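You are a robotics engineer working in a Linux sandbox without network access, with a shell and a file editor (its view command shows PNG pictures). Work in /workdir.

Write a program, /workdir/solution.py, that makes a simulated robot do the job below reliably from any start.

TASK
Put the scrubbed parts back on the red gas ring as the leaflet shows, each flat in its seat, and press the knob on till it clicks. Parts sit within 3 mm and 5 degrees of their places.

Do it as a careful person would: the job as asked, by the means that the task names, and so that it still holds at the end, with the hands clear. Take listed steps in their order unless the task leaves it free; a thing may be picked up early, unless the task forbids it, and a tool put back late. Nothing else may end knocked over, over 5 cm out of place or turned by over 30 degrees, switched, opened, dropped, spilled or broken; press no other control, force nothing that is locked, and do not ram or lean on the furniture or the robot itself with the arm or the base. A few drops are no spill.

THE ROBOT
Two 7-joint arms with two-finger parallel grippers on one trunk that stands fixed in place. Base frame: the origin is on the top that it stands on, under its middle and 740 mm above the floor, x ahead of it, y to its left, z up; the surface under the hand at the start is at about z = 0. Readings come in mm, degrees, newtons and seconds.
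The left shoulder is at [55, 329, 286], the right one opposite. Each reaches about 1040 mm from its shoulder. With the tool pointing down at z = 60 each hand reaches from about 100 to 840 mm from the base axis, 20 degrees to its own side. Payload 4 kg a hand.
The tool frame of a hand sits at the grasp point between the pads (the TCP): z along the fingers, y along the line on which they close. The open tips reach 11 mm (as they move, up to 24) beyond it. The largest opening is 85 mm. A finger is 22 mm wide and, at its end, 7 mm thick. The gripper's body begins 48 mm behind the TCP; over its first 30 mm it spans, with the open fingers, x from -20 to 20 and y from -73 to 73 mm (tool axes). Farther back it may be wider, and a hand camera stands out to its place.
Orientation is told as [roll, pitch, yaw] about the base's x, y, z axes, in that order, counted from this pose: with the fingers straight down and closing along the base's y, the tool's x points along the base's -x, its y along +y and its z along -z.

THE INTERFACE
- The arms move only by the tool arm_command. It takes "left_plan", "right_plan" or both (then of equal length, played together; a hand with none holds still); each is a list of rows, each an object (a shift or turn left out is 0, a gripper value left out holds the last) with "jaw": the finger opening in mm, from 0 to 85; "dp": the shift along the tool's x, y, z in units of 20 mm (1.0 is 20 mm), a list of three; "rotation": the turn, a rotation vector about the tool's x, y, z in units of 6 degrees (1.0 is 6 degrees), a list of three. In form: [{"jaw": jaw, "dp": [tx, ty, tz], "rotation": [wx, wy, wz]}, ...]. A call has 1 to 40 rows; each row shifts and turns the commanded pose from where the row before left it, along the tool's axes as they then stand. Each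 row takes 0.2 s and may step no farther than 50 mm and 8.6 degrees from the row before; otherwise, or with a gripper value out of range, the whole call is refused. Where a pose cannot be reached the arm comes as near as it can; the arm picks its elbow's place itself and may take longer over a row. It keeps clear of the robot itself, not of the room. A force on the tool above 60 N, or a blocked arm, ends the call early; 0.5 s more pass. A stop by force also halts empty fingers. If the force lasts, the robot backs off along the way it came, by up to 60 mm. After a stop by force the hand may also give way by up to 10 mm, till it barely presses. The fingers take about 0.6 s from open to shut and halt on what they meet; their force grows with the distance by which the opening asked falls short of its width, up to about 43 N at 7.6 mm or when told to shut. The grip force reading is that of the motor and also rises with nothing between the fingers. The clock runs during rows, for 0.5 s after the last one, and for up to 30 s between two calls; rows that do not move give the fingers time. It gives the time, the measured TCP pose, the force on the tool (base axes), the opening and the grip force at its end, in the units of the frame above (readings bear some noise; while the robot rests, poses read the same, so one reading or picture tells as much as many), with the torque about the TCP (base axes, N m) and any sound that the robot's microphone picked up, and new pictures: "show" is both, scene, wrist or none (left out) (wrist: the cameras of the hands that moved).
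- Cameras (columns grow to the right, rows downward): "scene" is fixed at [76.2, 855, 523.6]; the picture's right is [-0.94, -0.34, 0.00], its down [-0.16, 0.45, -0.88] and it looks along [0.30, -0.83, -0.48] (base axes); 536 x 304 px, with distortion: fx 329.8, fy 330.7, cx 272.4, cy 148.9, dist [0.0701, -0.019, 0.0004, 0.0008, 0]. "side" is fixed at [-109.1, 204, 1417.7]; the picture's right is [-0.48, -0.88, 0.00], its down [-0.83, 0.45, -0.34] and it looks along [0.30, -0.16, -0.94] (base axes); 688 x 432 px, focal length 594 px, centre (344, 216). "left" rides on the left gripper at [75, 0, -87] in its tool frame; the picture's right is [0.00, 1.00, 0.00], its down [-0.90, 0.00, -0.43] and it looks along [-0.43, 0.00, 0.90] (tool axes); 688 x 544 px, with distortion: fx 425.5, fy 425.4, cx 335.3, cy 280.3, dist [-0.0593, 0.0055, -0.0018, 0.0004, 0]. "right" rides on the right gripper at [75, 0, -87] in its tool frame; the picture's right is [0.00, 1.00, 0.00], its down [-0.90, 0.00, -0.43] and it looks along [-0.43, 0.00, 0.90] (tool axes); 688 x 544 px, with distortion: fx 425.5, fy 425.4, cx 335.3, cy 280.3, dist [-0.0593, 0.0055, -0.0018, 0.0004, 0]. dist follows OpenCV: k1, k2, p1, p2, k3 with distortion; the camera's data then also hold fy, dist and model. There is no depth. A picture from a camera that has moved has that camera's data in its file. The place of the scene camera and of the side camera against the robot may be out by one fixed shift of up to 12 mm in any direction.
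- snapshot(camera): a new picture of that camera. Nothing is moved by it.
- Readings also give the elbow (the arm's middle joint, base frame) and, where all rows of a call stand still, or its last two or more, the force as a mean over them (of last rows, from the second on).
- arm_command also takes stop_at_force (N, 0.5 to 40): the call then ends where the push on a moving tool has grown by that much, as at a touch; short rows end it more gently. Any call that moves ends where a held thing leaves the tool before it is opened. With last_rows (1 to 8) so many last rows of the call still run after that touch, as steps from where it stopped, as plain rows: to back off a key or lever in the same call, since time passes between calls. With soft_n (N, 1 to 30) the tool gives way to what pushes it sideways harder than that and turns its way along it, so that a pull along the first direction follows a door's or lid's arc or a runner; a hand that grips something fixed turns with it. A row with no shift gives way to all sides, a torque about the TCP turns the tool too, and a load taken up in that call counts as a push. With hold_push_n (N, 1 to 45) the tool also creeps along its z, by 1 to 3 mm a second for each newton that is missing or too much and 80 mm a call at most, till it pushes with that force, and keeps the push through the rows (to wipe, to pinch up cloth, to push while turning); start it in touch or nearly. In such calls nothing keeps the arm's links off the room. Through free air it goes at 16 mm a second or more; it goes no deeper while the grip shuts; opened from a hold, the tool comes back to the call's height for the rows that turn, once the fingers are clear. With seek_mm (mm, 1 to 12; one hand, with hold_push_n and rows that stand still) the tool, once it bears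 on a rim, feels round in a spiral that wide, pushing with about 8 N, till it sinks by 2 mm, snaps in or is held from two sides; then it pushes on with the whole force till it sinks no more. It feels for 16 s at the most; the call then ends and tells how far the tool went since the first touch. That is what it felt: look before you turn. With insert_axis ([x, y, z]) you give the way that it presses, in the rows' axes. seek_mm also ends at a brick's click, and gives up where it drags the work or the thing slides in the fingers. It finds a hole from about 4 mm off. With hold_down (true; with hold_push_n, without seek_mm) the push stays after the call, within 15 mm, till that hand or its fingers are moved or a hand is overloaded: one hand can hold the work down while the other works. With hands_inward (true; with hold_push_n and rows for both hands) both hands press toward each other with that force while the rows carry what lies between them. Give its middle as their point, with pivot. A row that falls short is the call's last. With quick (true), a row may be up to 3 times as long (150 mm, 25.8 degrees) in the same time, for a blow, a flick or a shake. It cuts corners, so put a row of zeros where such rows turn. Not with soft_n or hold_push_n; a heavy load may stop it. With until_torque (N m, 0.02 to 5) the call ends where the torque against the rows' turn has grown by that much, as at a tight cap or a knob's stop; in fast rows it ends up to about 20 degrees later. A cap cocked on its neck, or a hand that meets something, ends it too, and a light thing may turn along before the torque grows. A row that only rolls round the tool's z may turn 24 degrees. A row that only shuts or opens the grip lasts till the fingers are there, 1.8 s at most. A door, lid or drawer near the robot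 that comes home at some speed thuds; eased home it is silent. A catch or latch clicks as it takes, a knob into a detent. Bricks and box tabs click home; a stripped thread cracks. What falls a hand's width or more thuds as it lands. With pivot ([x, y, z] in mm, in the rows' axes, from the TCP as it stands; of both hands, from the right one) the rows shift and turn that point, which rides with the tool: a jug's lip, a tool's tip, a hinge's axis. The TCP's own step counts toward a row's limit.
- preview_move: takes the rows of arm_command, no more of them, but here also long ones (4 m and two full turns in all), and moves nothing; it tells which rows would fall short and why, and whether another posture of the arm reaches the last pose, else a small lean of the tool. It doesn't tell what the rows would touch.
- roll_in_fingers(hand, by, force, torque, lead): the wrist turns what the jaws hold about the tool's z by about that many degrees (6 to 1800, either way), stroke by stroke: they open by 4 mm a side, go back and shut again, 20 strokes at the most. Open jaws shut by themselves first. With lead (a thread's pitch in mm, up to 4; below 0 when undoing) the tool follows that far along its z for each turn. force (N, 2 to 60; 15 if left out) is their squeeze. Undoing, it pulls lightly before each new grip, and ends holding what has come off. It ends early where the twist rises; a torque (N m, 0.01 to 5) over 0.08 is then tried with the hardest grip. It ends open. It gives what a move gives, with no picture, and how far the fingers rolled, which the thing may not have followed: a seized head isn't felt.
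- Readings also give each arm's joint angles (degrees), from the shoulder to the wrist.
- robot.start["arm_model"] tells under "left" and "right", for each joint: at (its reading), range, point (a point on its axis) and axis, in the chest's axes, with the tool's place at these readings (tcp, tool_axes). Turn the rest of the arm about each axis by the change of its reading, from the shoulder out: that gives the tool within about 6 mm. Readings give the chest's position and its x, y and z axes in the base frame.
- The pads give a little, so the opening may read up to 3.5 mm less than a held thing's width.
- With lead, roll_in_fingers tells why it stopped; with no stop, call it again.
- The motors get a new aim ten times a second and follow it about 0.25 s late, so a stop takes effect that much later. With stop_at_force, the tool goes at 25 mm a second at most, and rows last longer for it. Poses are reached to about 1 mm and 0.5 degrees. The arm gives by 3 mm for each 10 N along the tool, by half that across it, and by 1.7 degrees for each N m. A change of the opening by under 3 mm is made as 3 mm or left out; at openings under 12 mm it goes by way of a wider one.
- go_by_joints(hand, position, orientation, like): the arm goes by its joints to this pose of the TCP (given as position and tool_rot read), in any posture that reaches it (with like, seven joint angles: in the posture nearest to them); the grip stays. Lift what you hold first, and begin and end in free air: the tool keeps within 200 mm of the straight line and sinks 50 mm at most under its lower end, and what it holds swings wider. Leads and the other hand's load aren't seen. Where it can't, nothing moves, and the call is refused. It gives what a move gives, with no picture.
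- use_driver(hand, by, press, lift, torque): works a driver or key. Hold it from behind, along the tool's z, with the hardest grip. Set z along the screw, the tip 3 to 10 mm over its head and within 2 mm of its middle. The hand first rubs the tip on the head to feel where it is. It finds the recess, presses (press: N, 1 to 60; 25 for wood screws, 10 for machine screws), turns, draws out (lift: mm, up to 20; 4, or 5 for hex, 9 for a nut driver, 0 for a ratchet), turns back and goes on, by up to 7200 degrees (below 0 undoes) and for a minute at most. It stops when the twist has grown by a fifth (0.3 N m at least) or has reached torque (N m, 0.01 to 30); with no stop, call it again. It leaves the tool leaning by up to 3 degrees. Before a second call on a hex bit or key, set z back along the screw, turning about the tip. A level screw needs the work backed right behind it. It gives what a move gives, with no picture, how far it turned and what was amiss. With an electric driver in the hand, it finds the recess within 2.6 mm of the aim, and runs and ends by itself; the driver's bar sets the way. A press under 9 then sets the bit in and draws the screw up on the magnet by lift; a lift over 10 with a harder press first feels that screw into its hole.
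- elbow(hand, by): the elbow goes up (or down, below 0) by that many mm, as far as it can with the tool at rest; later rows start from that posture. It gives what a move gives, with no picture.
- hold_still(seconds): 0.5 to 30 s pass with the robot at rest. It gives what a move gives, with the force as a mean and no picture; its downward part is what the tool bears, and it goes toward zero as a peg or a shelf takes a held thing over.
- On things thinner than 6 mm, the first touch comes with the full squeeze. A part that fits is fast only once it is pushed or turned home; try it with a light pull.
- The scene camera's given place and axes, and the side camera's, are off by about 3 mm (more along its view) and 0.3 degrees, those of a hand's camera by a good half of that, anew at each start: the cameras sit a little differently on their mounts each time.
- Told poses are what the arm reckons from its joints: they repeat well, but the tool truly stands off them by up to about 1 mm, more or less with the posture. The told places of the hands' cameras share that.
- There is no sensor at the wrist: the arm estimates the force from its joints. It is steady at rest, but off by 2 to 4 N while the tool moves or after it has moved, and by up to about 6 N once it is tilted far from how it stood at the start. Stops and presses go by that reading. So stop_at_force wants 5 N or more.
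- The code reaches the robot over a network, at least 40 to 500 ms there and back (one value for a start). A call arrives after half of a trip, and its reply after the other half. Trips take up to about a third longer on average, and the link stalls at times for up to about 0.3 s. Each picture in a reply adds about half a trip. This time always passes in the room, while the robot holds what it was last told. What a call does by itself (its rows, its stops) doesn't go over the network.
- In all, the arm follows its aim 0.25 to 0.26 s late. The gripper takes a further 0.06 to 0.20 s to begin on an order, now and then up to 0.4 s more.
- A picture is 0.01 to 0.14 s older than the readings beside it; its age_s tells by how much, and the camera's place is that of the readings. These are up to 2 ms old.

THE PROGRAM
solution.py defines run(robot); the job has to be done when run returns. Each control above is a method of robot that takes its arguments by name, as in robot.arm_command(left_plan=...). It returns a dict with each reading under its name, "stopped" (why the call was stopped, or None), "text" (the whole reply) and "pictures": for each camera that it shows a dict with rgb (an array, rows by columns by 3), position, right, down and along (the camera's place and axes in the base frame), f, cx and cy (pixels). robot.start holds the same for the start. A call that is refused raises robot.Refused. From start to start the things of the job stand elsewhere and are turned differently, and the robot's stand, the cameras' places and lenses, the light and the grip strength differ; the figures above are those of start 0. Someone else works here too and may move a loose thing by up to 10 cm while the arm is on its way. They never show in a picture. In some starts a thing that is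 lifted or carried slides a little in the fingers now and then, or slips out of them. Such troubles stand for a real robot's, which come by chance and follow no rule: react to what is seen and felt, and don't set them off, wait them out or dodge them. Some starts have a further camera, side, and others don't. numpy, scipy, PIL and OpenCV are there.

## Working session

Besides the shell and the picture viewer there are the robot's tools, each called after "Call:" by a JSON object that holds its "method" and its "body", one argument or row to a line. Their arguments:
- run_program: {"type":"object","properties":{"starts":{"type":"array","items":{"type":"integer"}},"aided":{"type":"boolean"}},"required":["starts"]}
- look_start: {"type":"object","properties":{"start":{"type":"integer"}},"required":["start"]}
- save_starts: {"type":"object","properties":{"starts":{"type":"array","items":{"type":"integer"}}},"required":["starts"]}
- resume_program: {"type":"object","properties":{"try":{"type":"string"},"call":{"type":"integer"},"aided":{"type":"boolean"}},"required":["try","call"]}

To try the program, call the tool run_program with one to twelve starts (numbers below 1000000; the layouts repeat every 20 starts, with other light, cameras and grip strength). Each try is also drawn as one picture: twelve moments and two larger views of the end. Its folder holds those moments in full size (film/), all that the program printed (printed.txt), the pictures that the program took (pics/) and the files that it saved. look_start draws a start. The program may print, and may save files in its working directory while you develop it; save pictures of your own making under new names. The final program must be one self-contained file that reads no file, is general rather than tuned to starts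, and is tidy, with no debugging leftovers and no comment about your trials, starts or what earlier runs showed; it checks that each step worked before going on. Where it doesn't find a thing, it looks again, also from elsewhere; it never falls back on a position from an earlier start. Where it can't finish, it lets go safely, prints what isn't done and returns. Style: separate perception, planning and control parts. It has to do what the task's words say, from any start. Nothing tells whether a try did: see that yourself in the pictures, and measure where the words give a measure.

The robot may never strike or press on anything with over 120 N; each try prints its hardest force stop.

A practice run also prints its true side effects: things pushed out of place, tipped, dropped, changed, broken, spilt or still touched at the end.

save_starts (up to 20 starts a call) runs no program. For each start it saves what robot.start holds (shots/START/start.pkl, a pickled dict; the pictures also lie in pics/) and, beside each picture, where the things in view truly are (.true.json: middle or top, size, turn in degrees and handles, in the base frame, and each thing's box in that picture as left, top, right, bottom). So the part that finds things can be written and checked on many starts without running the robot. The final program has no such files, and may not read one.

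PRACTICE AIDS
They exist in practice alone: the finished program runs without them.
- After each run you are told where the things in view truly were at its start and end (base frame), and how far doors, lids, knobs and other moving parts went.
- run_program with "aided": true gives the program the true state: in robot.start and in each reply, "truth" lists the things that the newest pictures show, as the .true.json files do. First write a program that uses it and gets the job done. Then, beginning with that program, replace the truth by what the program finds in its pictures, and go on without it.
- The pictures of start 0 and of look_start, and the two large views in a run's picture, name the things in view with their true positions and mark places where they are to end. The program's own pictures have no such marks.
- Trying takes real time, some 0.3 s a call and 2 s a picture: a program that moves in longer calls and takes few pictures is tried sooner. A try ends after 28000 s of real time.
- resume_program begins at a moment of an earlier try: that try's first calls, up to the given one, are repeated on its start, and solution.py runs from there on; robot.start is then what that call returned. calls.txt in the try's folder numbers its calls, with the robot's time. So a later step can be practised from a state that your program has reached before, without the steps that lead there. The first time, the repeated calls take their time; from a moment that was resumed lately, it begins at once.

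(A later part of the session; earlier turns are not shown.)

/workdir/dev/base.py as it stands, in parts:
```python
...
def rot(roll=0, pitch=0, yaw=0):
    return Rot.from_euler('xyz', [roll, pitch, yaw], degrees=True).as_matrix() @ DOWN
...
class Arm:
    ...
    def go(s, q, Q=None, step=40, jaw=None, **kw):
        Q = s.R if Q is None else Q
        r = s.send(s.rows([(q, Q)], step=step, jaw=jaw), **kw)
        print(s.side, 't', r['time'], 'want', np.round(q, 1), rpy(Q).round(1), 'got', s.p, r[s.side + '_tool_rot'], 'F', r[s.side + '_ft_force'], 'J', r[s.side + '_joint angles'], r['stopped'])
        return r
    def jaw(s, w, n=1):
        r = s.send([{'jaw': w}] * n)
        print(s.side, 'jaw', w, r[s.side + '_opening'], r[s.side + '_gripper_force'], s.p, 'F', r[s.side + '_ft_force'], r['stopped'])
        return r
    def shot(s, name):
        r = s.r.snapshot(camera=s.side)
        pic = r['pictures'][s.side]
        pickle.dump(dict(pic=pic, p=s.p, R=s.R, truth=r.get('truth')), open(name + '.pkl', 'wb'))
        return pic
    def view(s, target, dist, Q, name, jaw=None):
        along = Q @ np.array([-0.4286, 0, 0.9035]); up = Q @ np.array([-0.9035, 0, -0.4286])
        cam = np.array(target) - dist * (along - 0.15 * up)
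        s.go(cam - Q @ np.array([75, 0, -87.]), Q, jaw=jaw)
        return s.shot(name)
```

Call:
{"method": "run_program", "body": {
  "starts": [0],
  "aided": true
}}

```text
start 0: the program ran to its end; ended at 46 s after 45 calls; force stops 0; side effects: none; picture: runs/002_start0/film.png
truly, at the start (base frame, mm): gas ring middle [366.0, 14.0, 40.0], turned -85.0 degrees; drip dish middle [434.0, 295.0, 11.0], turned -85.0 degrees; burner base middle [258.0, 254.0, 22.0], turned -85.0 degrees; large crown middle [270.0, -284.0, 13.0], turned -76.0 degrees; cover ring middle [300.0, -405.0, 9.0], turned -76.0 degrees; small crown middle [470.0, 422.0, 17.0], turned -85.0 degrees; burner cap middle [405.0, 416.0, 9.0], turned -85.0 degrees; pan support middle [458.0, -305.0, 42.0], turned -76.0 degrees; pot trivet middle [263.0, 373.0, 12.0], turned -85.0 degrees; control knob middle [348.0, 411.0, 14.0], turned -85.0 degrees; gas ring leaflet middle [649.0, -14.0, 133.0], turned -90.0 degrees; burner tray middle [353.0, 323.0, 9.0], turned -85.0 degrees; trivet tray middle [388.0, -322.0, 7.0], turned -76.0 degrees
truly, at the end (base frame, mm): gas ring middle [366.0, 14.0, 40.0], turned -85.0 degrees; drip dish middle [434.0, 295.0, 11.0], turned -85.0 degrees; burner base middle [258.0, 254.0, 22.0], turned -85.0 degrees; large crown middle [270.0, -284.0, 13.0], turned -76.0 degrees; cover ring middle [300.0, -405.0, 9.0], turned -76.0 degrees; small crown middle [470.0, 422.0, 17.0], turned -85.0 degrees; burner cap middle [405.0, 416.0, 9.0], turned -85.0 degrees; pan support middle [458.0, -305.0, 42.0], turned -76.0 degrees; pot trivet middle [263.0, 373.0, 12.0], turned -85.0 degrees; control knob middle [348.0, 411.0, 14.0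], turned -85.0 degrees; burner tray middle [353.0, 323.0, 9.0], turned -85.0 degrees; trivet tray middle [388.0, -322.0, 7.0], turned -76.0 degrees; orange cloth middle [363.0, -570.0, 26.0], its own corners [[437.0, -607.0, 3.0], [354.0, -523.0, 3.0], [266.0, -515.0, 3.0], [362.0, -694.0, 3.0]], 28% lying open; gas ring leaflet middle [649.0, -14.0, 133.0], turned -90.0 degrees
.0, 98.4, 174.3] None
right t 27.8 want [ 394.5 -305.   202.4] [  0. -20.   0.] got [ 394.5 -305.7  202.6] [-0.1, -20.1, 0.3] F [0.4, -1.2, 1.4] J [-10.0, 0.3, -15.7, 132.5, 4.5, 27.3, 170.9] None
right t 29.7 want [ 276.8 -284.   102.7] [  0. -10.   0.] got [ 311.4 -289.5  132.2] [-0.4, -13.0, 0.1] F [2.0, -1.0, -0.1] J [-17.3, 5.6, -31.9, 145.1, 20.4, 18.7, 147.2] None
right t 32.5 want [ 306.8 -405.    98.7] [  0. -10.   0.] got [ 307.  -405.5   98.3] [0.6, -10.0, -0.3] F [0.4, -0.4, 0.5] J [-77.8, 43.6, -84.7, 144.2, 72.4, 45.5, 118.5] None
right t 34.5 want [ 380 -300  300] [0. 0. 0.] got [ 379.7 -298.9  299.5] [-0.3, 0.0, -0.1] F [-0.1, -0.9, -1.0] J [-58.1, 33.0, -98.5, 103.4, 33.1, 83.6, 133.6] None
left t 36.9 want [416.  323.  306.5] [ 0. 20.  0.] got [415.8 321.9 306.6] [0.3, 19.9, 0.0] F [0.0, 0.7, 1.5] J [-140.8, -38.0, -105.3, 81.1, -25.1, 104.2, -145.5] None
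left t 39.4 want [422.5 295.  135.8] [  0. -10.   0.] got [422.4 294.5 135.7] [-0.4, -9.8, 0.3] F [-0.3, 1.9, 0.5] J [-122.8, -38.8, -99.6, 124.3, -56.2, 52.6, -125.2] None
left t 41.2 want [272.6 254.  110.8] [ 0. -5.  0.] got [272.4 254.3 109.4] [0.2, -5.3, -0.2] F [0.3, 1.7, 0.9] J [-97.5, -35.0, -87.9, 144.4, -54.6, 45.5, -128.9] None
left t 42.4 want [277.6 373.  100.8] [ 0. -5.  0.] got [275.2 284.3 108.4] [0.0, -4.8, -0.2] F [0.8, 1.0, 0.3] J [-106.3, -35.7, -86.6, 145.1, -55.3, 47.3, -118.3] None
left t 44.2 want [374.3 411.   93.4] [  0. -15.   0.] got [374.3 411.5  93.5] [0.4, -14.8, -0.3] F [-0.7, 1.4, 0.1] J [-150.5, -36.9, -105.6, 138.6, -75.6, 45.7, -78.7] None
left t 45.7 want [454.3 420.   93.4] [  0. -15.   0.] got [454.3 420.2  94. ] [-0.1, -15.0, 0.5] F [-0.1, 2.6, 0.4] J [-152.2, -43.4, -109.5, 125.2, -73.4, 50.6, -92.2] None
time: 45.7
left_position: [454.3, 420.2, 94.0]
left_tool_rot: [-0.1, -15.0, 0.5]
left_ft_force: [-0.1, 2.6, 0.4]
left_wrist_torque: [-0.4, -0.03, 0.09]
left_opening: 85.2
left_gripper_force: 0.0
left_joint angles: [-152.2, -43.4, -109.5, 125.2, -73.4, 50.6, -92.2]
left_elbow: [312.9, 181.0, 587.8]
right_position: [380.1, -298.6, 299.4]
right_tool_rot: [-0.3, 0.0, -0.2]
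right_ft_force: [0.1, -1.9, -1.1]
right_wrist_torque: [0.18, -0.1, -0.12]
right_opening: 85.2
right_gripper_force: 0.0
right_joint angles: [-58.0, 33.1, -98.4, 103.3, 33.1, 83.6, 133.5]
right_elbow: [168.0, -527.0, 642.0]
left joints allow a turn about the tool's z of: [280.0, -80.0]
chest position: [0.1, -0.1, 285.8]
chest axes: [[1.0, 0.0, 0.0], [0.0, 1.0, 0.0], [0.0, 0.0, 1.0]]
```

```bash
cd /workdir; ls runs/002_start0 runs/002_start0/pics | head -70 | tr '\n' ' '; head -22 runs/002_start0/printed.txt
cat > dev/mont.py <<'EOF'
import sys,cv2,pickle,numpy as np
def load(f):
    if f.endswith('.pkl'): return pickle.load(open(f,'rb'))['pic']['rgb'][:,:,::-1].copy()
    return cv2.imread(f)
def mont(files,cols=2,scale=1,flip=True,gam=0.7,out='/tmp/m.png'):
    ims=[]
    for f in files:
        im=load(f) if isinstance(f,str) else f
        if flip: im=im[::-1,::-1]
        im=((im/255.)**gam*255).astype(np.uint8)
        ims.append(cv2.resize(im,None,fx=scale,fy=scale,interpolation=cv2.INTER_CUBIC if scale>=1 else cv2.INTER_AREA))
    h=max(i.shape[0] for i in ims); w=max(i.shape[1] for i in ims)
    ims=[cv2.copyMakeBorder(i,0,h-i.shape[0],0,w-i.shape[1],cv2.BORDER_CONSTANT) for i in ims]
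    while len(ims)%cols: ims.append(np.zeros_like(ims[0]))
    cv2.imwrite(out,np.vstack([np.hstack(ims[i:i+cols]) for i in range(0,len(ims),cols)]))
if __name__=='__main__':
    mont(sys.argv[3:],int(sys.argv[1]),float(sys.argv[2]))
EOF
python3 dev/mont.py 1 2 runs/002_start0/leaf0.pkl
```

```text
runs/002_start0: base.pkl calls.txt cover.pkl dish.pkl film film.png knob.pkl lcrown.pkl leaf0.pkl leaf1.pkl leaf2.pkl leaf3.pkl leaf4.pkl leaf5.pkl leaf6.pkl ltray.pkl pics printed.txt ring0.pkl ring1.pkl ring2.pkl ring3.pkl rtray.pkl scrown.pkl solution.py support.pkl trivet.pkl  runs/002_start0/pics: 000_left.json 000_left.png 000_right.json 000_right.png 000_scene.json 000_scene.png 000_side.json 000_side.png 003_right.json 003_right.png 005_right.json 005_right.png 008_right.json 008_right.png 010_right.json 010_right.png 012_right.json 012_right.png 014_right.json 014_right.png 017_right.json 017_right.png 019_right.json 019_right.png 021_right.json 021_right.png 024_right.json 024_right.png 026_right.json 026_right.png 030_right.json 030_right.png 032_right.json 032_right.png 035_right.json 035_right.png 037_right.json 037_right.png 041_left.json 041_left.png left t 1.4 want [350 400 380] [0. 0. 0.] got [349.7 401.  380.2] [-0.1, -0.1, 0.0] F [0.6, 2.2, 0.9] J [-109.4, -12.6, -76.6, 93.7, -12.4, 89.2, -146.6] None
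right t 2.8 want [491.9 -14.  371.1] [  0. -30.   0.] got [491.8 -14.1 371.9] [0.0, -29.8, -0.1] F [0.4, -0.5, 0.7] J [49.9, 15.2, 1.9, 84.2, 24.2, 62.0, 123.8] None
right t 4.6 want [ 619.8 -120.   300.8] [  0. -30.   0.] got [ 620.3 -119.6  299.9] [0.1, -30.0, 0.2] F [-0.5, -0.3, 0.5] J [30.3, 22.4, 4.7, 87.5, 15.7, 44.0, 145.0] None
right t 6.0 want [619.8 -14.  300.8] [  0. -30.   0.] got [620.3 -13.7 300.8] [-0.5, -30.2, 0.1] F [1.0, -0.7, -0.5] J [40.9, 30.1, 4.8, 75.0, 20.0, 52.3, 133.5] None
right t 7.4 want [619.8  90.  300.8] [  0. -30.   0.] got [619.3  90.1 301.1] [0.2, -29.9, -0.2] F [0.2, -1.4, 0.3] J [48.7, 40.0, 6.2, 57.0, 18.7, 62.3, 129.5] None
right t 8.9 want [574.8  90.  220.8] [  0. -30.   0.] got [574.7  89.6 221.5] [0.4, -30.1, -0.2] F [0.3, -0.8, 0.7] J [53.5, 38.6, 7.9, 75.0, 23.0, 47.9, 119.0] None
right t 10.4 want [574.8 -14.  220.8] [  0. -30.   0.] got [574.8 -13.6 221.2] [-0.1, -30.1, 0.3] F [0.2, -1.5, -0.1] J [47.4, 29.8, 9.4, 91.4, 23.6, 37.8, 124.0] None
right t 12.5 want [ 574.8 -120.   220.8] [  0. -30.   0.] got [ 575.4 -118.5  220.7] [-0.3, -30.1, 0.3] F [0.9, -1.5, 0.4] J [35.7, 22.9, 7.3, 103.2, 24.0, 29.8, 132.2] None
right t 15.5 want [428.5  14.  279.8] [ 0. 25.  0.] got [429.7  13.3 281.3] [0.3, 25.3, -0.2] F [2.0, 0.1, -0.3] J [31.0, 44.7, -7.8, 50.2, -10.3, 105.3, 141.2] None
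right t 17.1 want [433.7  14.  158.6] [ 0. 15.  0.] got [433.2  13.2 158.2] [0.0, 15.2, 0.1] F [1.0, 0.0, -0.1] J [34.3, 43.2, -5.1, 72.8, -6.0, 76.2, 143.8] None
right t 18.5 want [320.7  14.  144.3] [ 0. 20.  0.] got [320.9  14.  144. ] [-0.3, 19.3, -0.1] F [1.2, -0.4, 0.1] J [38.8, 36.8, -7.3, 90.3, -9.8, 67.4, 139.7] None
right t 20.3 want [278.9  14.  160. ] [  0. -15.   0.] got [278.8  13.4 160.4] [0.4, -14.5, -0.3] F [0.0, -0.2, -1.0] J [74.5, 20.2, 9.3, 114.5, 15.5, 40.3, 102.3] None
right t 23.9 want [ 380 -300  300] [0. 0. 0.] got [ 381.6 -298.7  301.4] [-0.2, -0.2, 0.3] F [0.2, 0.3, -0.8] J [16.8, 2.8, 11.9, 104.9, -0.3, 72.2, 175.5] None
right t 25.6 want [ 451.  -322.   306.5] [ 0. 20.  0.] got [ 450.4 -322.   305.9] [0.1, 20.2, -0.1] F [-0.4, -0.4, -0.1] J [-7.2, 27.6, -13.0, 74.7, 4.0, 98.4, 174.3] None
right t 27.8 want [ 394.5 -305.   202.4] [  0. -20.   0.] got [ 394.5 -305.7  202.6] [-0.1, -20.1, 0.3] F [0.4, -1.2, 1.4] J [-10.0, 0.3, -15.7, 132.5, 4.5, 27.3, 170.9] None
right t 29.7 want [ 276.8 -284.   102.7] [  0. -10.   0.] got [ 311.4 -289.5  132.2] [-0.4, -13.0, 0.1] F [2.0, -1.0, -0.1] J [-17.3, 5.6, -31.9, 145.1, 20.4, 18.7, 147.2] None
right t 32.5 want [ 306.8 -405.    98.7] [  0. -10.   0.] got [ 307.  -405.5   98.3] [0.6, -10.0, -0.3] F [0.4, -0.4, 0.5] J [-77.8, 43.6, -84.7, 144.2, 72.4, 45.5, 118.5] None
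right t 34.5 want [ 380 -300  300] [0. 0. 0.] got [ 379.7 -298.9  299.5] [-0.3, 0.0, -0.1] F [-0.1, -0.9, -1.0] J [-58.1, 33.0, -98.5, 103.4, 33.1, 83.6, 133.6] None
left t 36.9 want [416.  323.  306.5] [ 0. 20.  0.] got [415.8 321.9 306.6] [0.3, 19.9, 0.0] F [0.0, 0.7, 1.5] J [-140.8, -38.0, -105.3, 81.1, -25.1, 104.2, -145.5] None
left t 39.4 want [422.5 295.  135.8] [  0. -10.   0.] got [422.4 294.5 135.7] [-0.4, -9.8, 0.3] F [-0.3, 1.9, 0.5] J [-122.8, -38.8, -99.6, 124.3, -56.2, 52.6, -125.2] None
left t 41.2 want [272.6 254.  110.8] [ 0. -5.  0.] got [272.4 254.3 109.4] [0.2, -5.3, -0.2] F [0.3, 1.7, 0.9] J [-97.5, -35.0, -87.9, 144.4, -54.6, 45.5, -128.9] None
left t 42.4 want [277.6 373.  100.8] [ 0. -5.  0.] got [275.2 284.3 108.4] [0.0, -4.8, -0.2] F [0.8, 1.0, 0.3] J [-106.3, -35.7, -86.6, 145.1, -55.3, 47.3, -118.3] None
```

View /tmp/m.png

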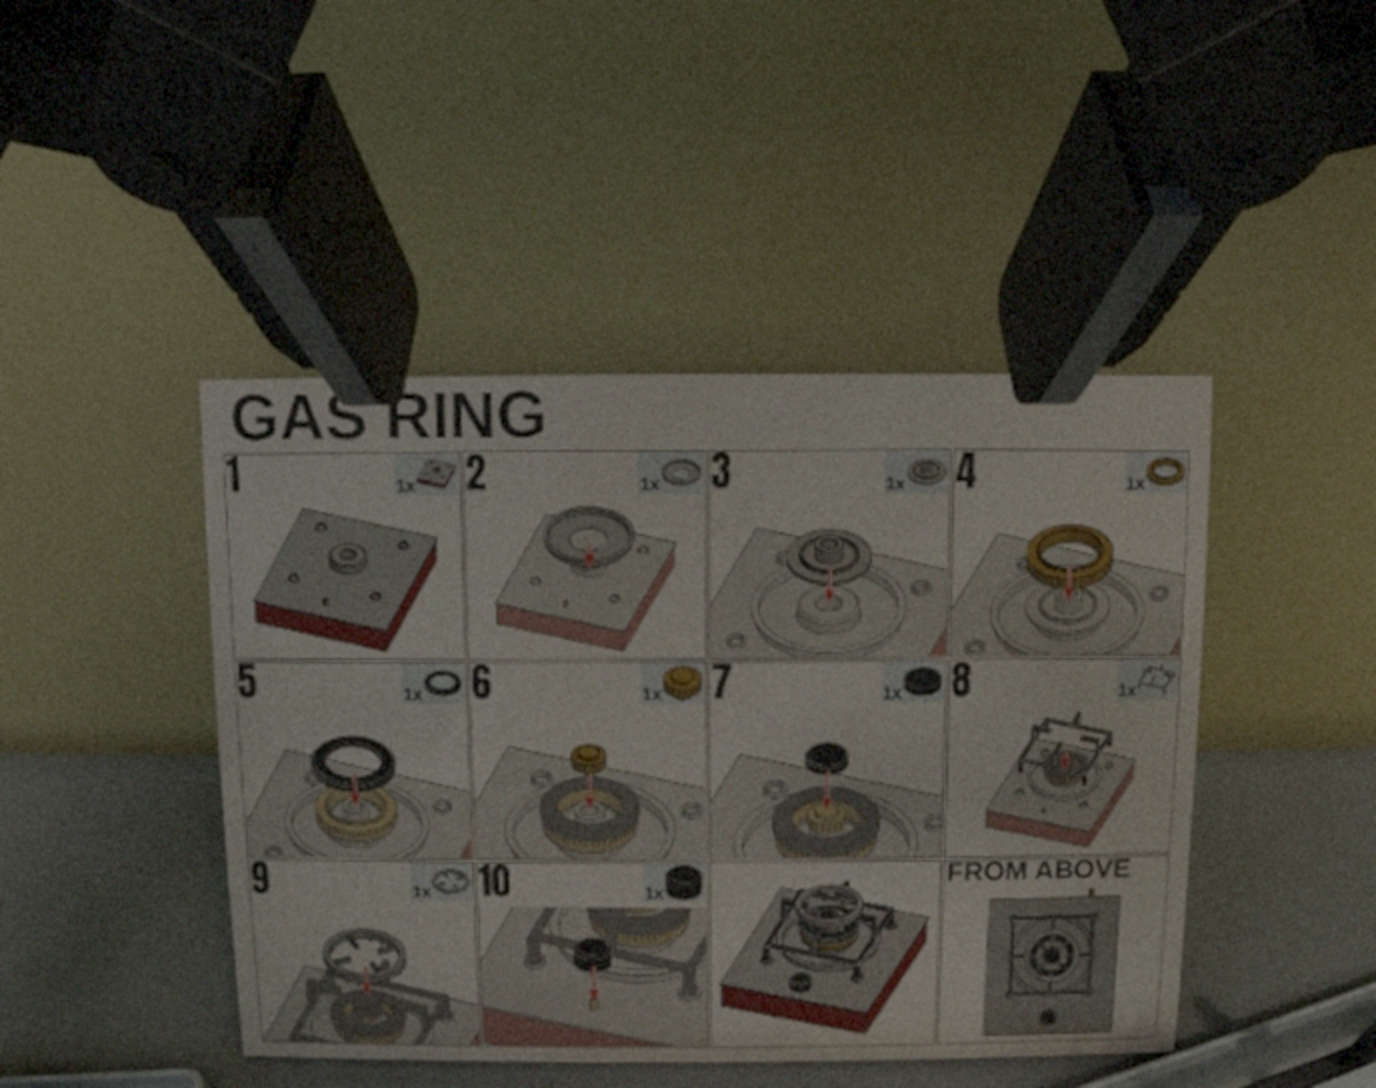

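```bash
cd /workdir; python3 - <<'EOF'
import sys; sys.path.insert(0,'dev')
from mont import *
D='runs/002_start0/'
def n(f):
    im=load(D+f)[:360].astype(np.float32); im=cv2.GaussianBlur(im,(0,0),0.6); return np.clip(im/np.percentile(im,99)*255,0,255).astype(np.uint8)
mont([n('leaf4.pkl'),n('leaf6.pkl')],1,2,gam=0.8,out='/tmp/m.png')
mont([n('leaf1.pkl'),n('leaf3.pkl')],1,2,gam=0.8,out='/tmp/m1.png')
mont([D+f'ring{i}.pkl' for i in range(4)],2,1,gam=0.6,out='/tmp/m2.png')
EOF
```

```text
(no output)
```

View /tmp/m.png

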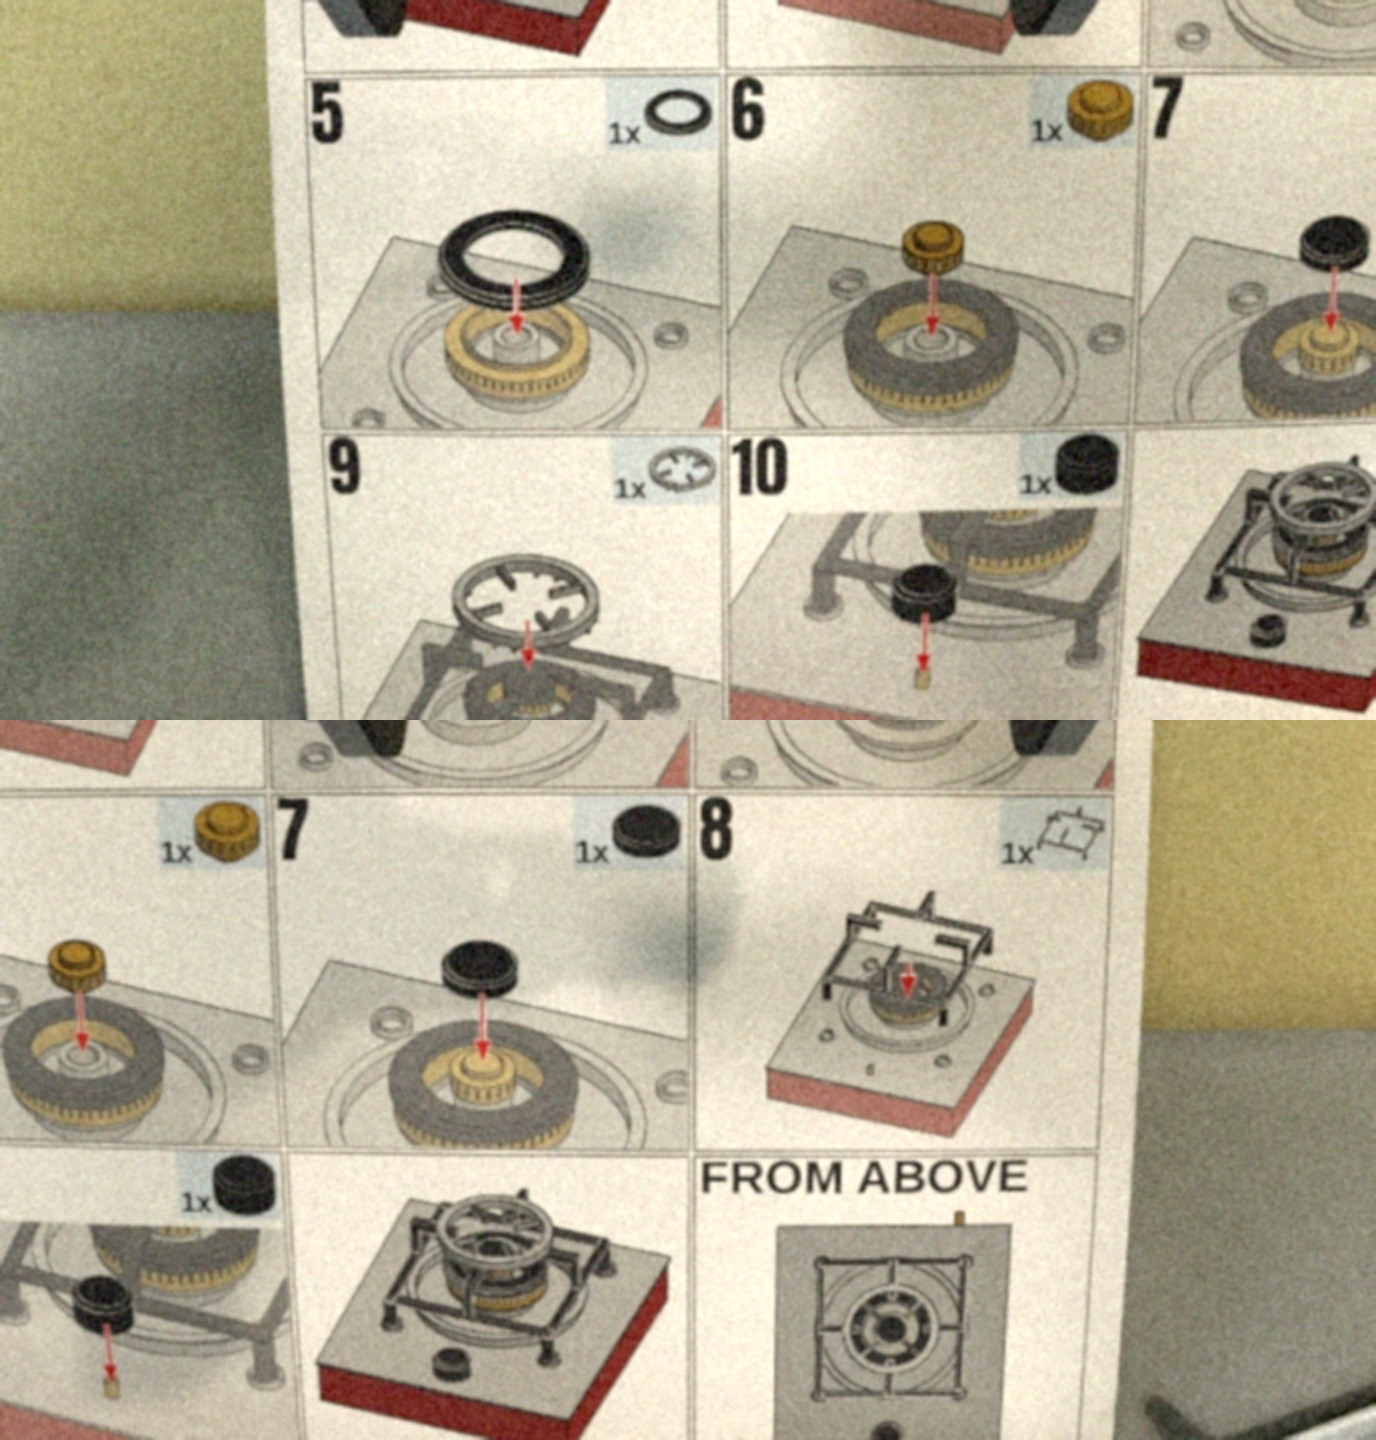

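View /tmp/m2.png

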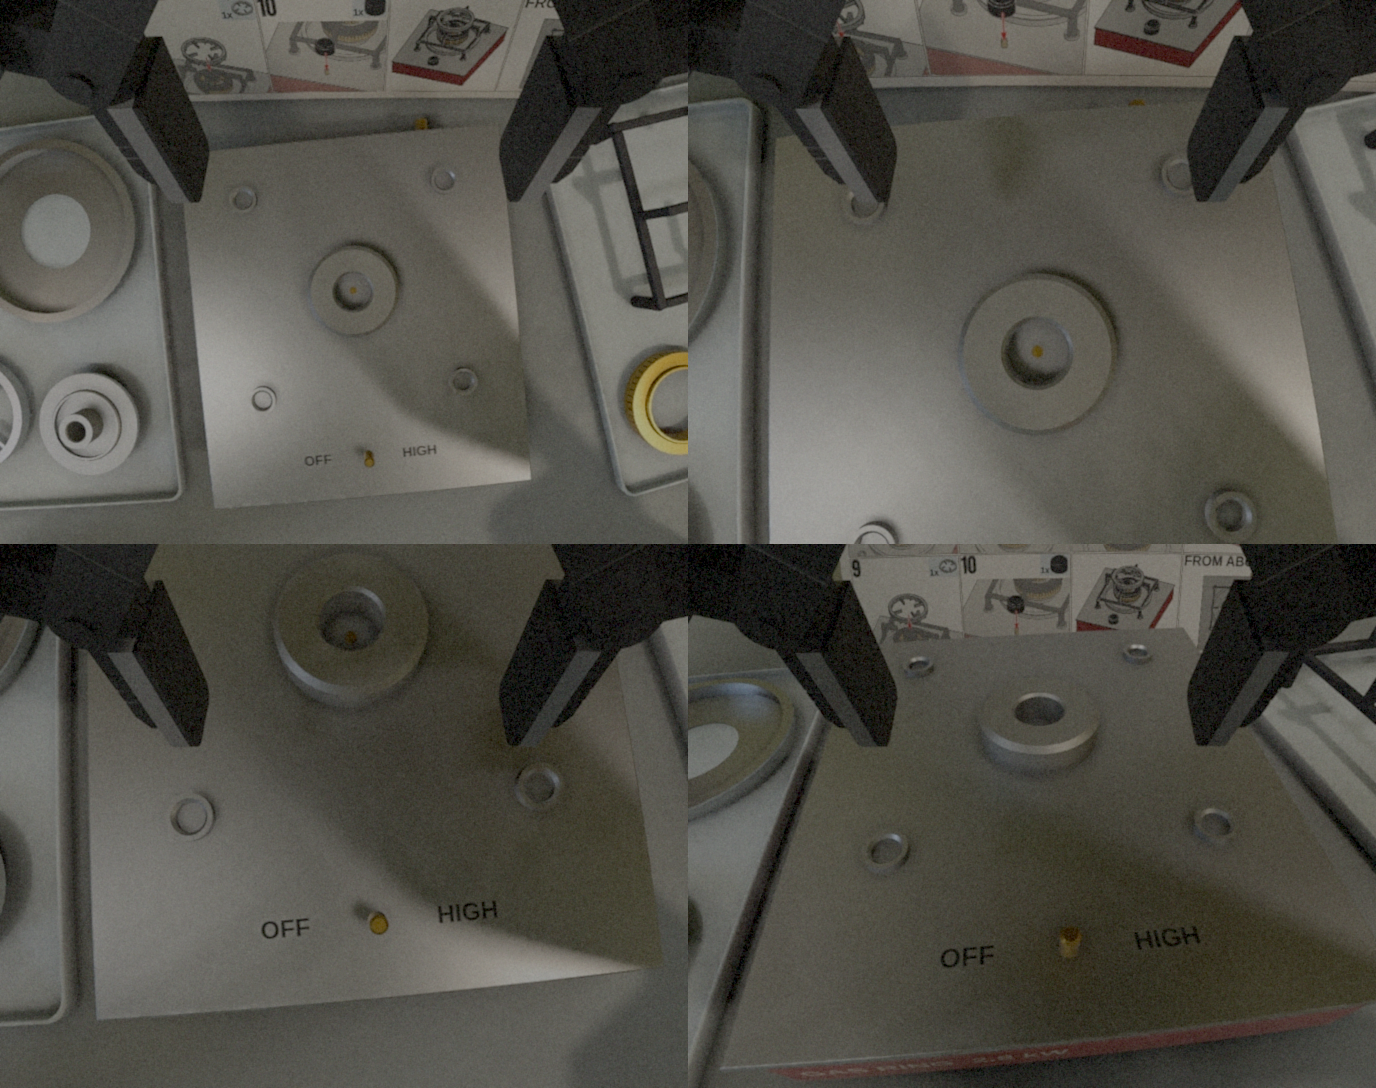

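```bash
cd /workdir; D=runs/002_start0; python3 dev/mont.py 2 1 $D/rtray.pkl $D/support.pkl $D/lcrown.pkl $D/cover.pkl; cp /tmp/m.png /tmp/m1.png;  python3 dev/mont.py 2 1 $D/ltray.pkl $D/dish.pkl $D/base.pkl $D/knob.pkl
```

```text
(no output)
```

View /tmp/m1.png

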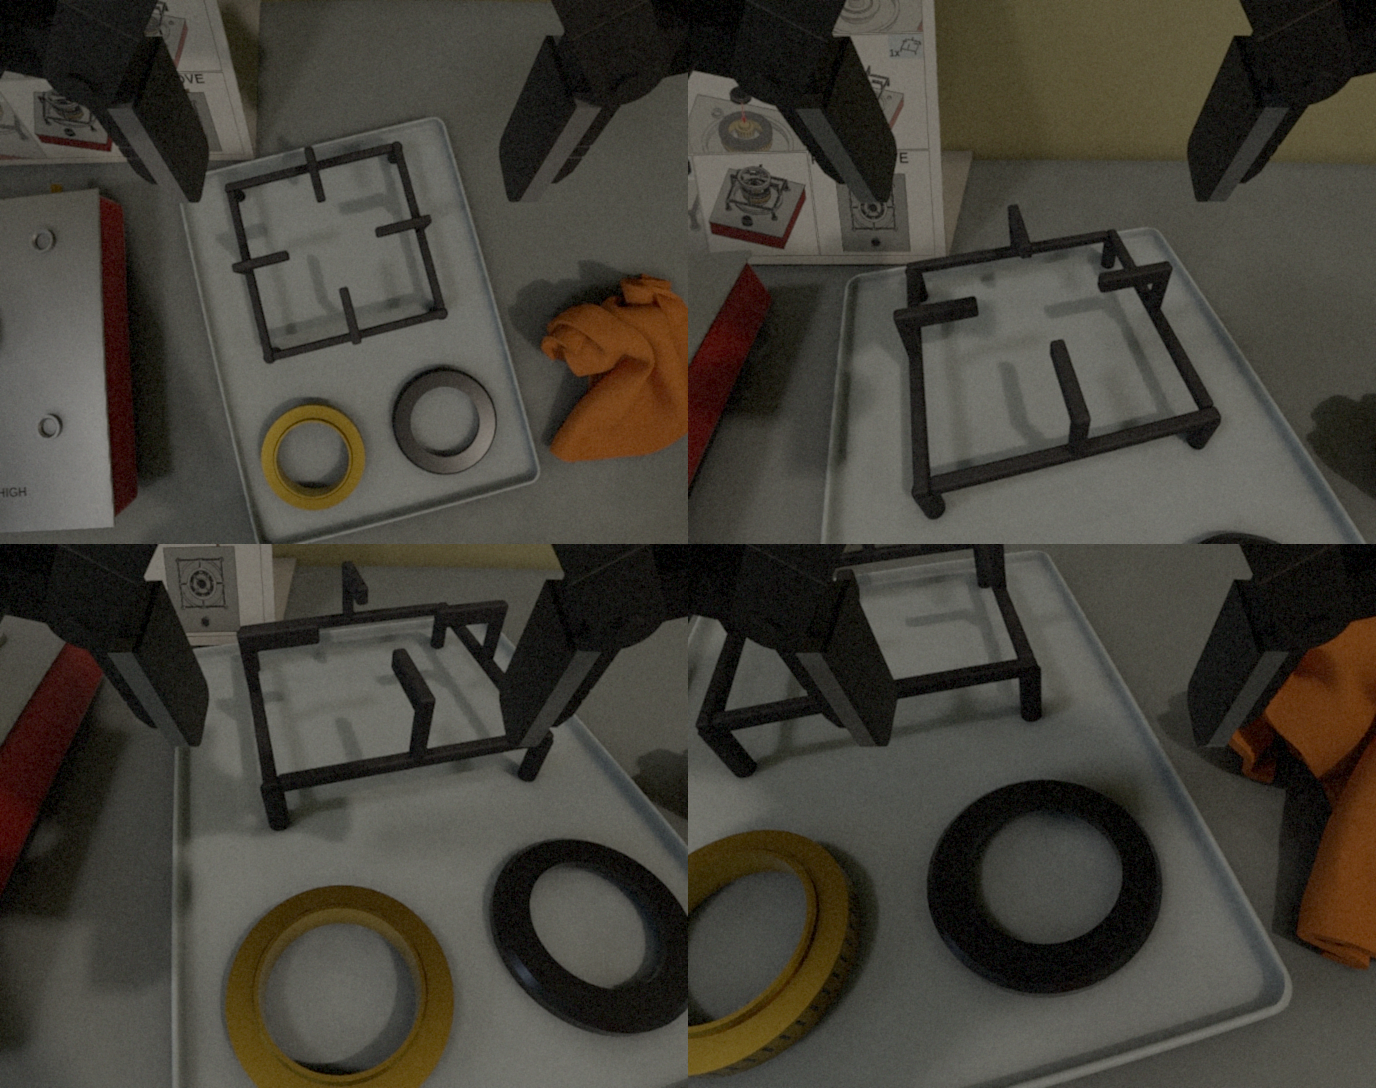

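View /tmp/m.png

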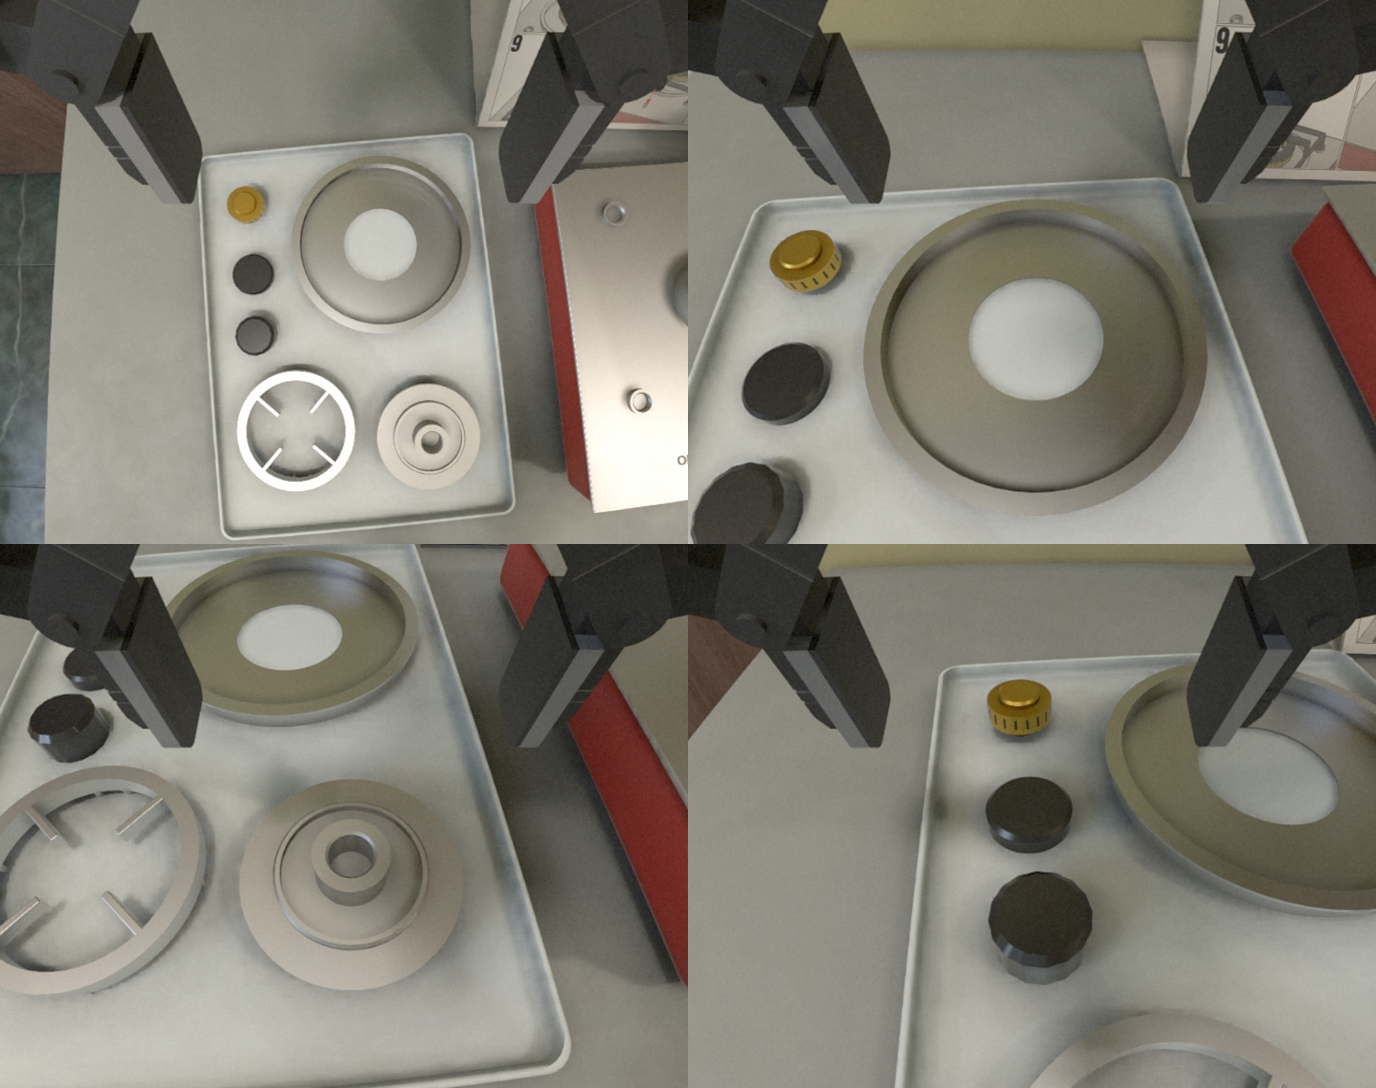

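```bash
cd /workdir; cat > dev/e2.py <<'EOF'
def tip(w): return 11 + np.sqrt(57.5**2 - (w/2 - 5.5)**2) - 44
def run(robot):
    L, R = Arm(robot, 'left'), Arm(robot, 'right')
    T = {t['name']: t for t in robot.start['truth']['things']} if isinstance(robot.start['truth'], dict) else {t['name']: t for t in robot.start['truth']}
    def show(H, O, name, off, pitch, yaw, w, low, opening):
        c = np.array(T[name]['centre'], float)
        Q = rot(0, pitch, yaw)
        g = c + off * Q[:, 1]
        g[2] = low + 11 * np.sin(np.radians(abs(pitch)))
        p = g - tip(w) * Q[:, 2]
        H.go(p + [0, 0, 130], Q, jaw=opening)
        H.go(p + [0, 0, 30], Q)
        H.go(p, Q, stop_at_force=10)
        H.shot(name + '_pre')
        H.jaw(0, 3)
        H.go(p + [0, 0, 130], Q, step=20)
        r = robot.hold_still(seconds=1); print('WEIGHT', name, r[H.side + '_ft_force'], r[H.side + '_wrist_torque'], r[H.side + '_opening'])
        H.shot(name + '_held')
        s = 1 if H.side == 'left' else -1
        rel = Q.T @ (c - p)
        M = np.array([430, 70 * s, 330.])
        Q0 = rot(0, pitch, 0)
        H.go(M - Q0 @ rel, Q0)
        big = name in ('drip dish', 'pan support')
        QO = rot(90 * s, 0, 0)
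        O.view(M, 290 if big else 200, QO, name + '_side')
        for a in (40, 80):
            Q1 = rot(-a * s, pitch, 0)
            H.go(M - Q1 @ rel, Q1)
            O.shot(name + f'_under{a}')
        H.go(M - Q0 @ rel, Q0)
        O.go([360, -260 * s, 330], QO)
        H.go(p + [0, 0, 130], Q)
        H.go(p + [0, 0, 10], Q)
        H.go(p, Q, stop_at_force=10)
        H.jaw(opening, 2)
        H.go(p + [0, 0, 150], Q)
    L.last = robot.go_by_joints(hand='left', position=[400, 300, 300], orientation=[0, 0, 20], like=[10, 10, 10, 100, 0, 70, -150])
    print(L.last['text'])
    R.go([360, -260, 330], rot(90, 0, 0))
    show(L, R, 'burner base', 0, 15, 0, 27, 28, 50)
    show(L, R, 'control knob', 0, 0, 30, 36, 9, 55)
    show(L, R, 'burner cap', 0, 0, 30, 39, 6, 55)
    show(L, R, 'small crown', 0, 0, 30, 34, 14, 55)
    show(L, R, 'pot trivet', 48, 15, 30, 8, 9, 28)
    show(L, R, 'drip dish', 80, 0, 15, 8, 8, 28)
    R.go([380, -260, 300], rot(0, 0, -20))
    L.go([360, 260, 330], rot(-90, 0, 0))
    show(R, L, 'large crown', -39, 15, -15, 16, 7, 34)
    show(R, L, 'cover ring', -40, 10, -40, 18, 5.5, 36)
EOF
cat dev/base.py dev/e2.py > solution.py
```

```text
(no output)
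```

Call:
{"method": "run_program", "body": {
  "starts": [0],
  "aided": true
}}

```text
start 0: the program ran to its end; ended at 276 s after 180 calls; force stops 2, the hardest at 60 N; side effects: none; picture: runs/003_start0/film.png
truly, at the start (base frame, mm): gas ring middle [366.0, 14.0, 40.0], turned -85.0 degrees; drip dish middle [434.0, 295.0, 11.0], turned -85.0 degrees; burner base middle [258.0, 254.0, 22.0], turned -85.0 degrees; large crown middle [270.0, -284.0, 13.0], turned -76.0 degrees; cover ring middle [300.0, -405.0, 9.0], turned -76.0 degrees; small crown middle [470.0, 422.0, 17.0], turned -85.0 degrees; burner cap middle [405.0, 416.0, 9.0], turned -85.0 degrees; pan support middle [458.0, -305.0, 42.0], turned -76.0 degrees; pot trivet middle [263.0, 373.0, 12.0], turned -85.0 degrees; control knob middle [348.0, 411.0, 14.0], turned -85.0 degrees; gas ring leaflet middle [649.0, -14.0, 133.0], turned -90.0 degrees; burner tray middle [353.0, 323.0, 9.0], turned -85.0 degrees; trivet tray middle [388.0, -322.0, 7.0], turned -76.0 degrees
truly, at the end (base frame, mm): gas ring middle [366.0, 14.0, 40.0], turned -85.0 degrees; drip dish middle [434.0, 296.0, 11.0], turned -84.0 degrees; burner base middle [259.0, 254.0, 22.0], turned -85.0 degrees; large crown middle [271.0, -285.0, 13.0], turned -75.0 degrees; cover ring middle [300.0, -406.0, 9.0], turned -75.0 degrees; small crown middle [485.0, 400.0, 17.0], turned -85.0 degrees; burner cap middle [404.0, 417.0, 9.0], turned -76.0 degrees; pan support middle [458.0, -305.0, 42.0], turned -76.0 degrees; pot trivet middle [272.0, 377.0, 12.0], turned -72.0 degrees; control knob middle [348.0, 411.0, 14.0], turned -85.0 degrees; orange cloth middle [363.0, -570.0, 26.0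], its own corners [[437.0, -607.0, 3.0], [354.0, -523.0, 3.0], [266.0, -515.0, 3.0], [362.0, -694.0, 3.0]], 28% lying open; trivet tray middle [388.0, -322.0, 7.0], turned -76.0 degrees; burner tray middle [353.0, 323.0, 9.0], turned -85.0 degrees; soap box middle [230.0, -740.0, 17.0], turned -86.0 degrees; steel wool box middle [140.0, -740.0, 20.0], turned -93.0 degrees; polish tin middle [50.0, -750.0, 16.0], turned -90.0 degrees
52.2, 49.0, 109.6] None
right t 247.9 want [ 277.5 -438.4   31.4] [ -0.  10. -40.] got [ 278.1 -438.9   31.6] [0.0, 10.0, -39.9] F [0.3, -0.3, -0.1] J [-69.2, 49.8, -58.9, 133.2, 58.8, 44.9, 105.3] None
right jaw 0 18.4 42.4 [ 278.  -439.1   31.8] F [-0.2, -1.0, 0.9] None
right t 251.7 want [ 277.5 -438.4  161.4] [ -0.  10. -40.] got [ 277.4 -439.   160.9] [-0.1, 9.9, -40.3] F [0.4, -0.2, -0.9] J [-85.4, 37.0, -82.3, 124.6, 34.6, 63.7, 122.5] None
WEIGHT cover ring [0.5, 0.1, -0.7] [0.07, -0.03, -0.07] 18.4
right t 256.4 want [ 434.2 -110.   352.4] [ 0. 10.  0.] got [ 417.  -141.9  336. ] [-0.8, 10.4, -3.3] F [1.2, 0.0, -1.1] J [-14.6, 37.9, -76.1, 76.1, 28.0, 98.7, 119.9] stopped in row 11 (right hand): the arm was blocked; the commanded pose is now the measured one
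left t 259.0 want [446.4  36.6 330. ] [-90.   0.   0.] got [446.6  36.7 329.3] [-90.0, 0.1, 0.2] F [-1.5, 7.7, 4.2] J [-7.2, 38.5, -6.5, 118.1, -86.6, 87.1, -113.9] None
right t 261.0 want [ 428.8 -115.3  321.9] [40. 10.  0.] got [ 429.3 -114.9  321.6] [40.0, 10.0, 0.0] F [0.4, 0.0, -1.7] J [-44.5, 51.4, -94.0, 96.0, 17.7, 64.0, 131.8] None
right t 263.0 want [424.1 -99.4 295.1] [80. 10.  0.] got [424.1 -99.8 295.2] [80.2, 10.2, -0.3] F [1.3, -2.3, -1.1] J [-55.4, 86.4, -96.5, 117.5, 19.4, 32.0, 145.6] None
right t 265.9 want [ 434.2 -110.   352.4] [ 0. 10.  0.] got [ 429.4 -110.1  341.3] [13.4, 10.5, -0.2] F [2.1, 0.1, -0.9] J [-21.6, 40.4, -81.8, 77.7, 23.8, 89.1, 123.9] stopped in row 11 (right hand): the arm was blocked; the commanded pose is now the measured one
left t 267.7 want [360 260 330] [-90.   0.   0.] got [360.1 260.2 329.9] [-89.9, 0.1, 0.5] F [0.0, 6.0, 4.6] J [-36.5, 37.6, 3.5, 119.1, -54.1, 105.9, -107.5] None
right t 270.7 want [ 277.5 -438.4  161.4] [ -0.  10. -40.] got [ 279.6 -437.7  159.8] [0.0, 10.2, -40.1] F [0.7, 0.0, -1.8] J [-84.6, 37.6, -82.0, 124.3, 34.8, 63.9, 122.2] None
right t 271.9 want [ 277.5 -438.4   41.4] [ -0.  10. -40.] got [ 277.9 -438.6   41.6] [0.0, 9.8, -39.8] F [1.3, -1.1, -1.1] J [-69.8, 47.9, -59.9, 133.0, 56.1, 45.3, 107.5] None
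right t 272.9 want [ 277.5 -438.4   31.4] [ -0.  10. -40.] got [ 277.7 -438.3   32.7] [0.1, 9.9, -39.8] F [0.5, -0.5, 3.1] J [-68.7, 49.0, -58.1, 133.3, 58.0, 44.1, 106.1] None
right jaw 36 36.4 0.1 [ 277.7 -438.    31.6] F [0.0, 0.6, -0.1] None
right t 275.8 want [ 277.5 -438.4  181.4] [ -0.  10. -40.] got [ 277.6 -438.7  181.7] [-0.1, 9.9, -40.2] F [0.8, 0.4, -0.9] J [-88.0, 34.5, -84.7, 122.6, 31.1, 66.4, 125.8] None
```

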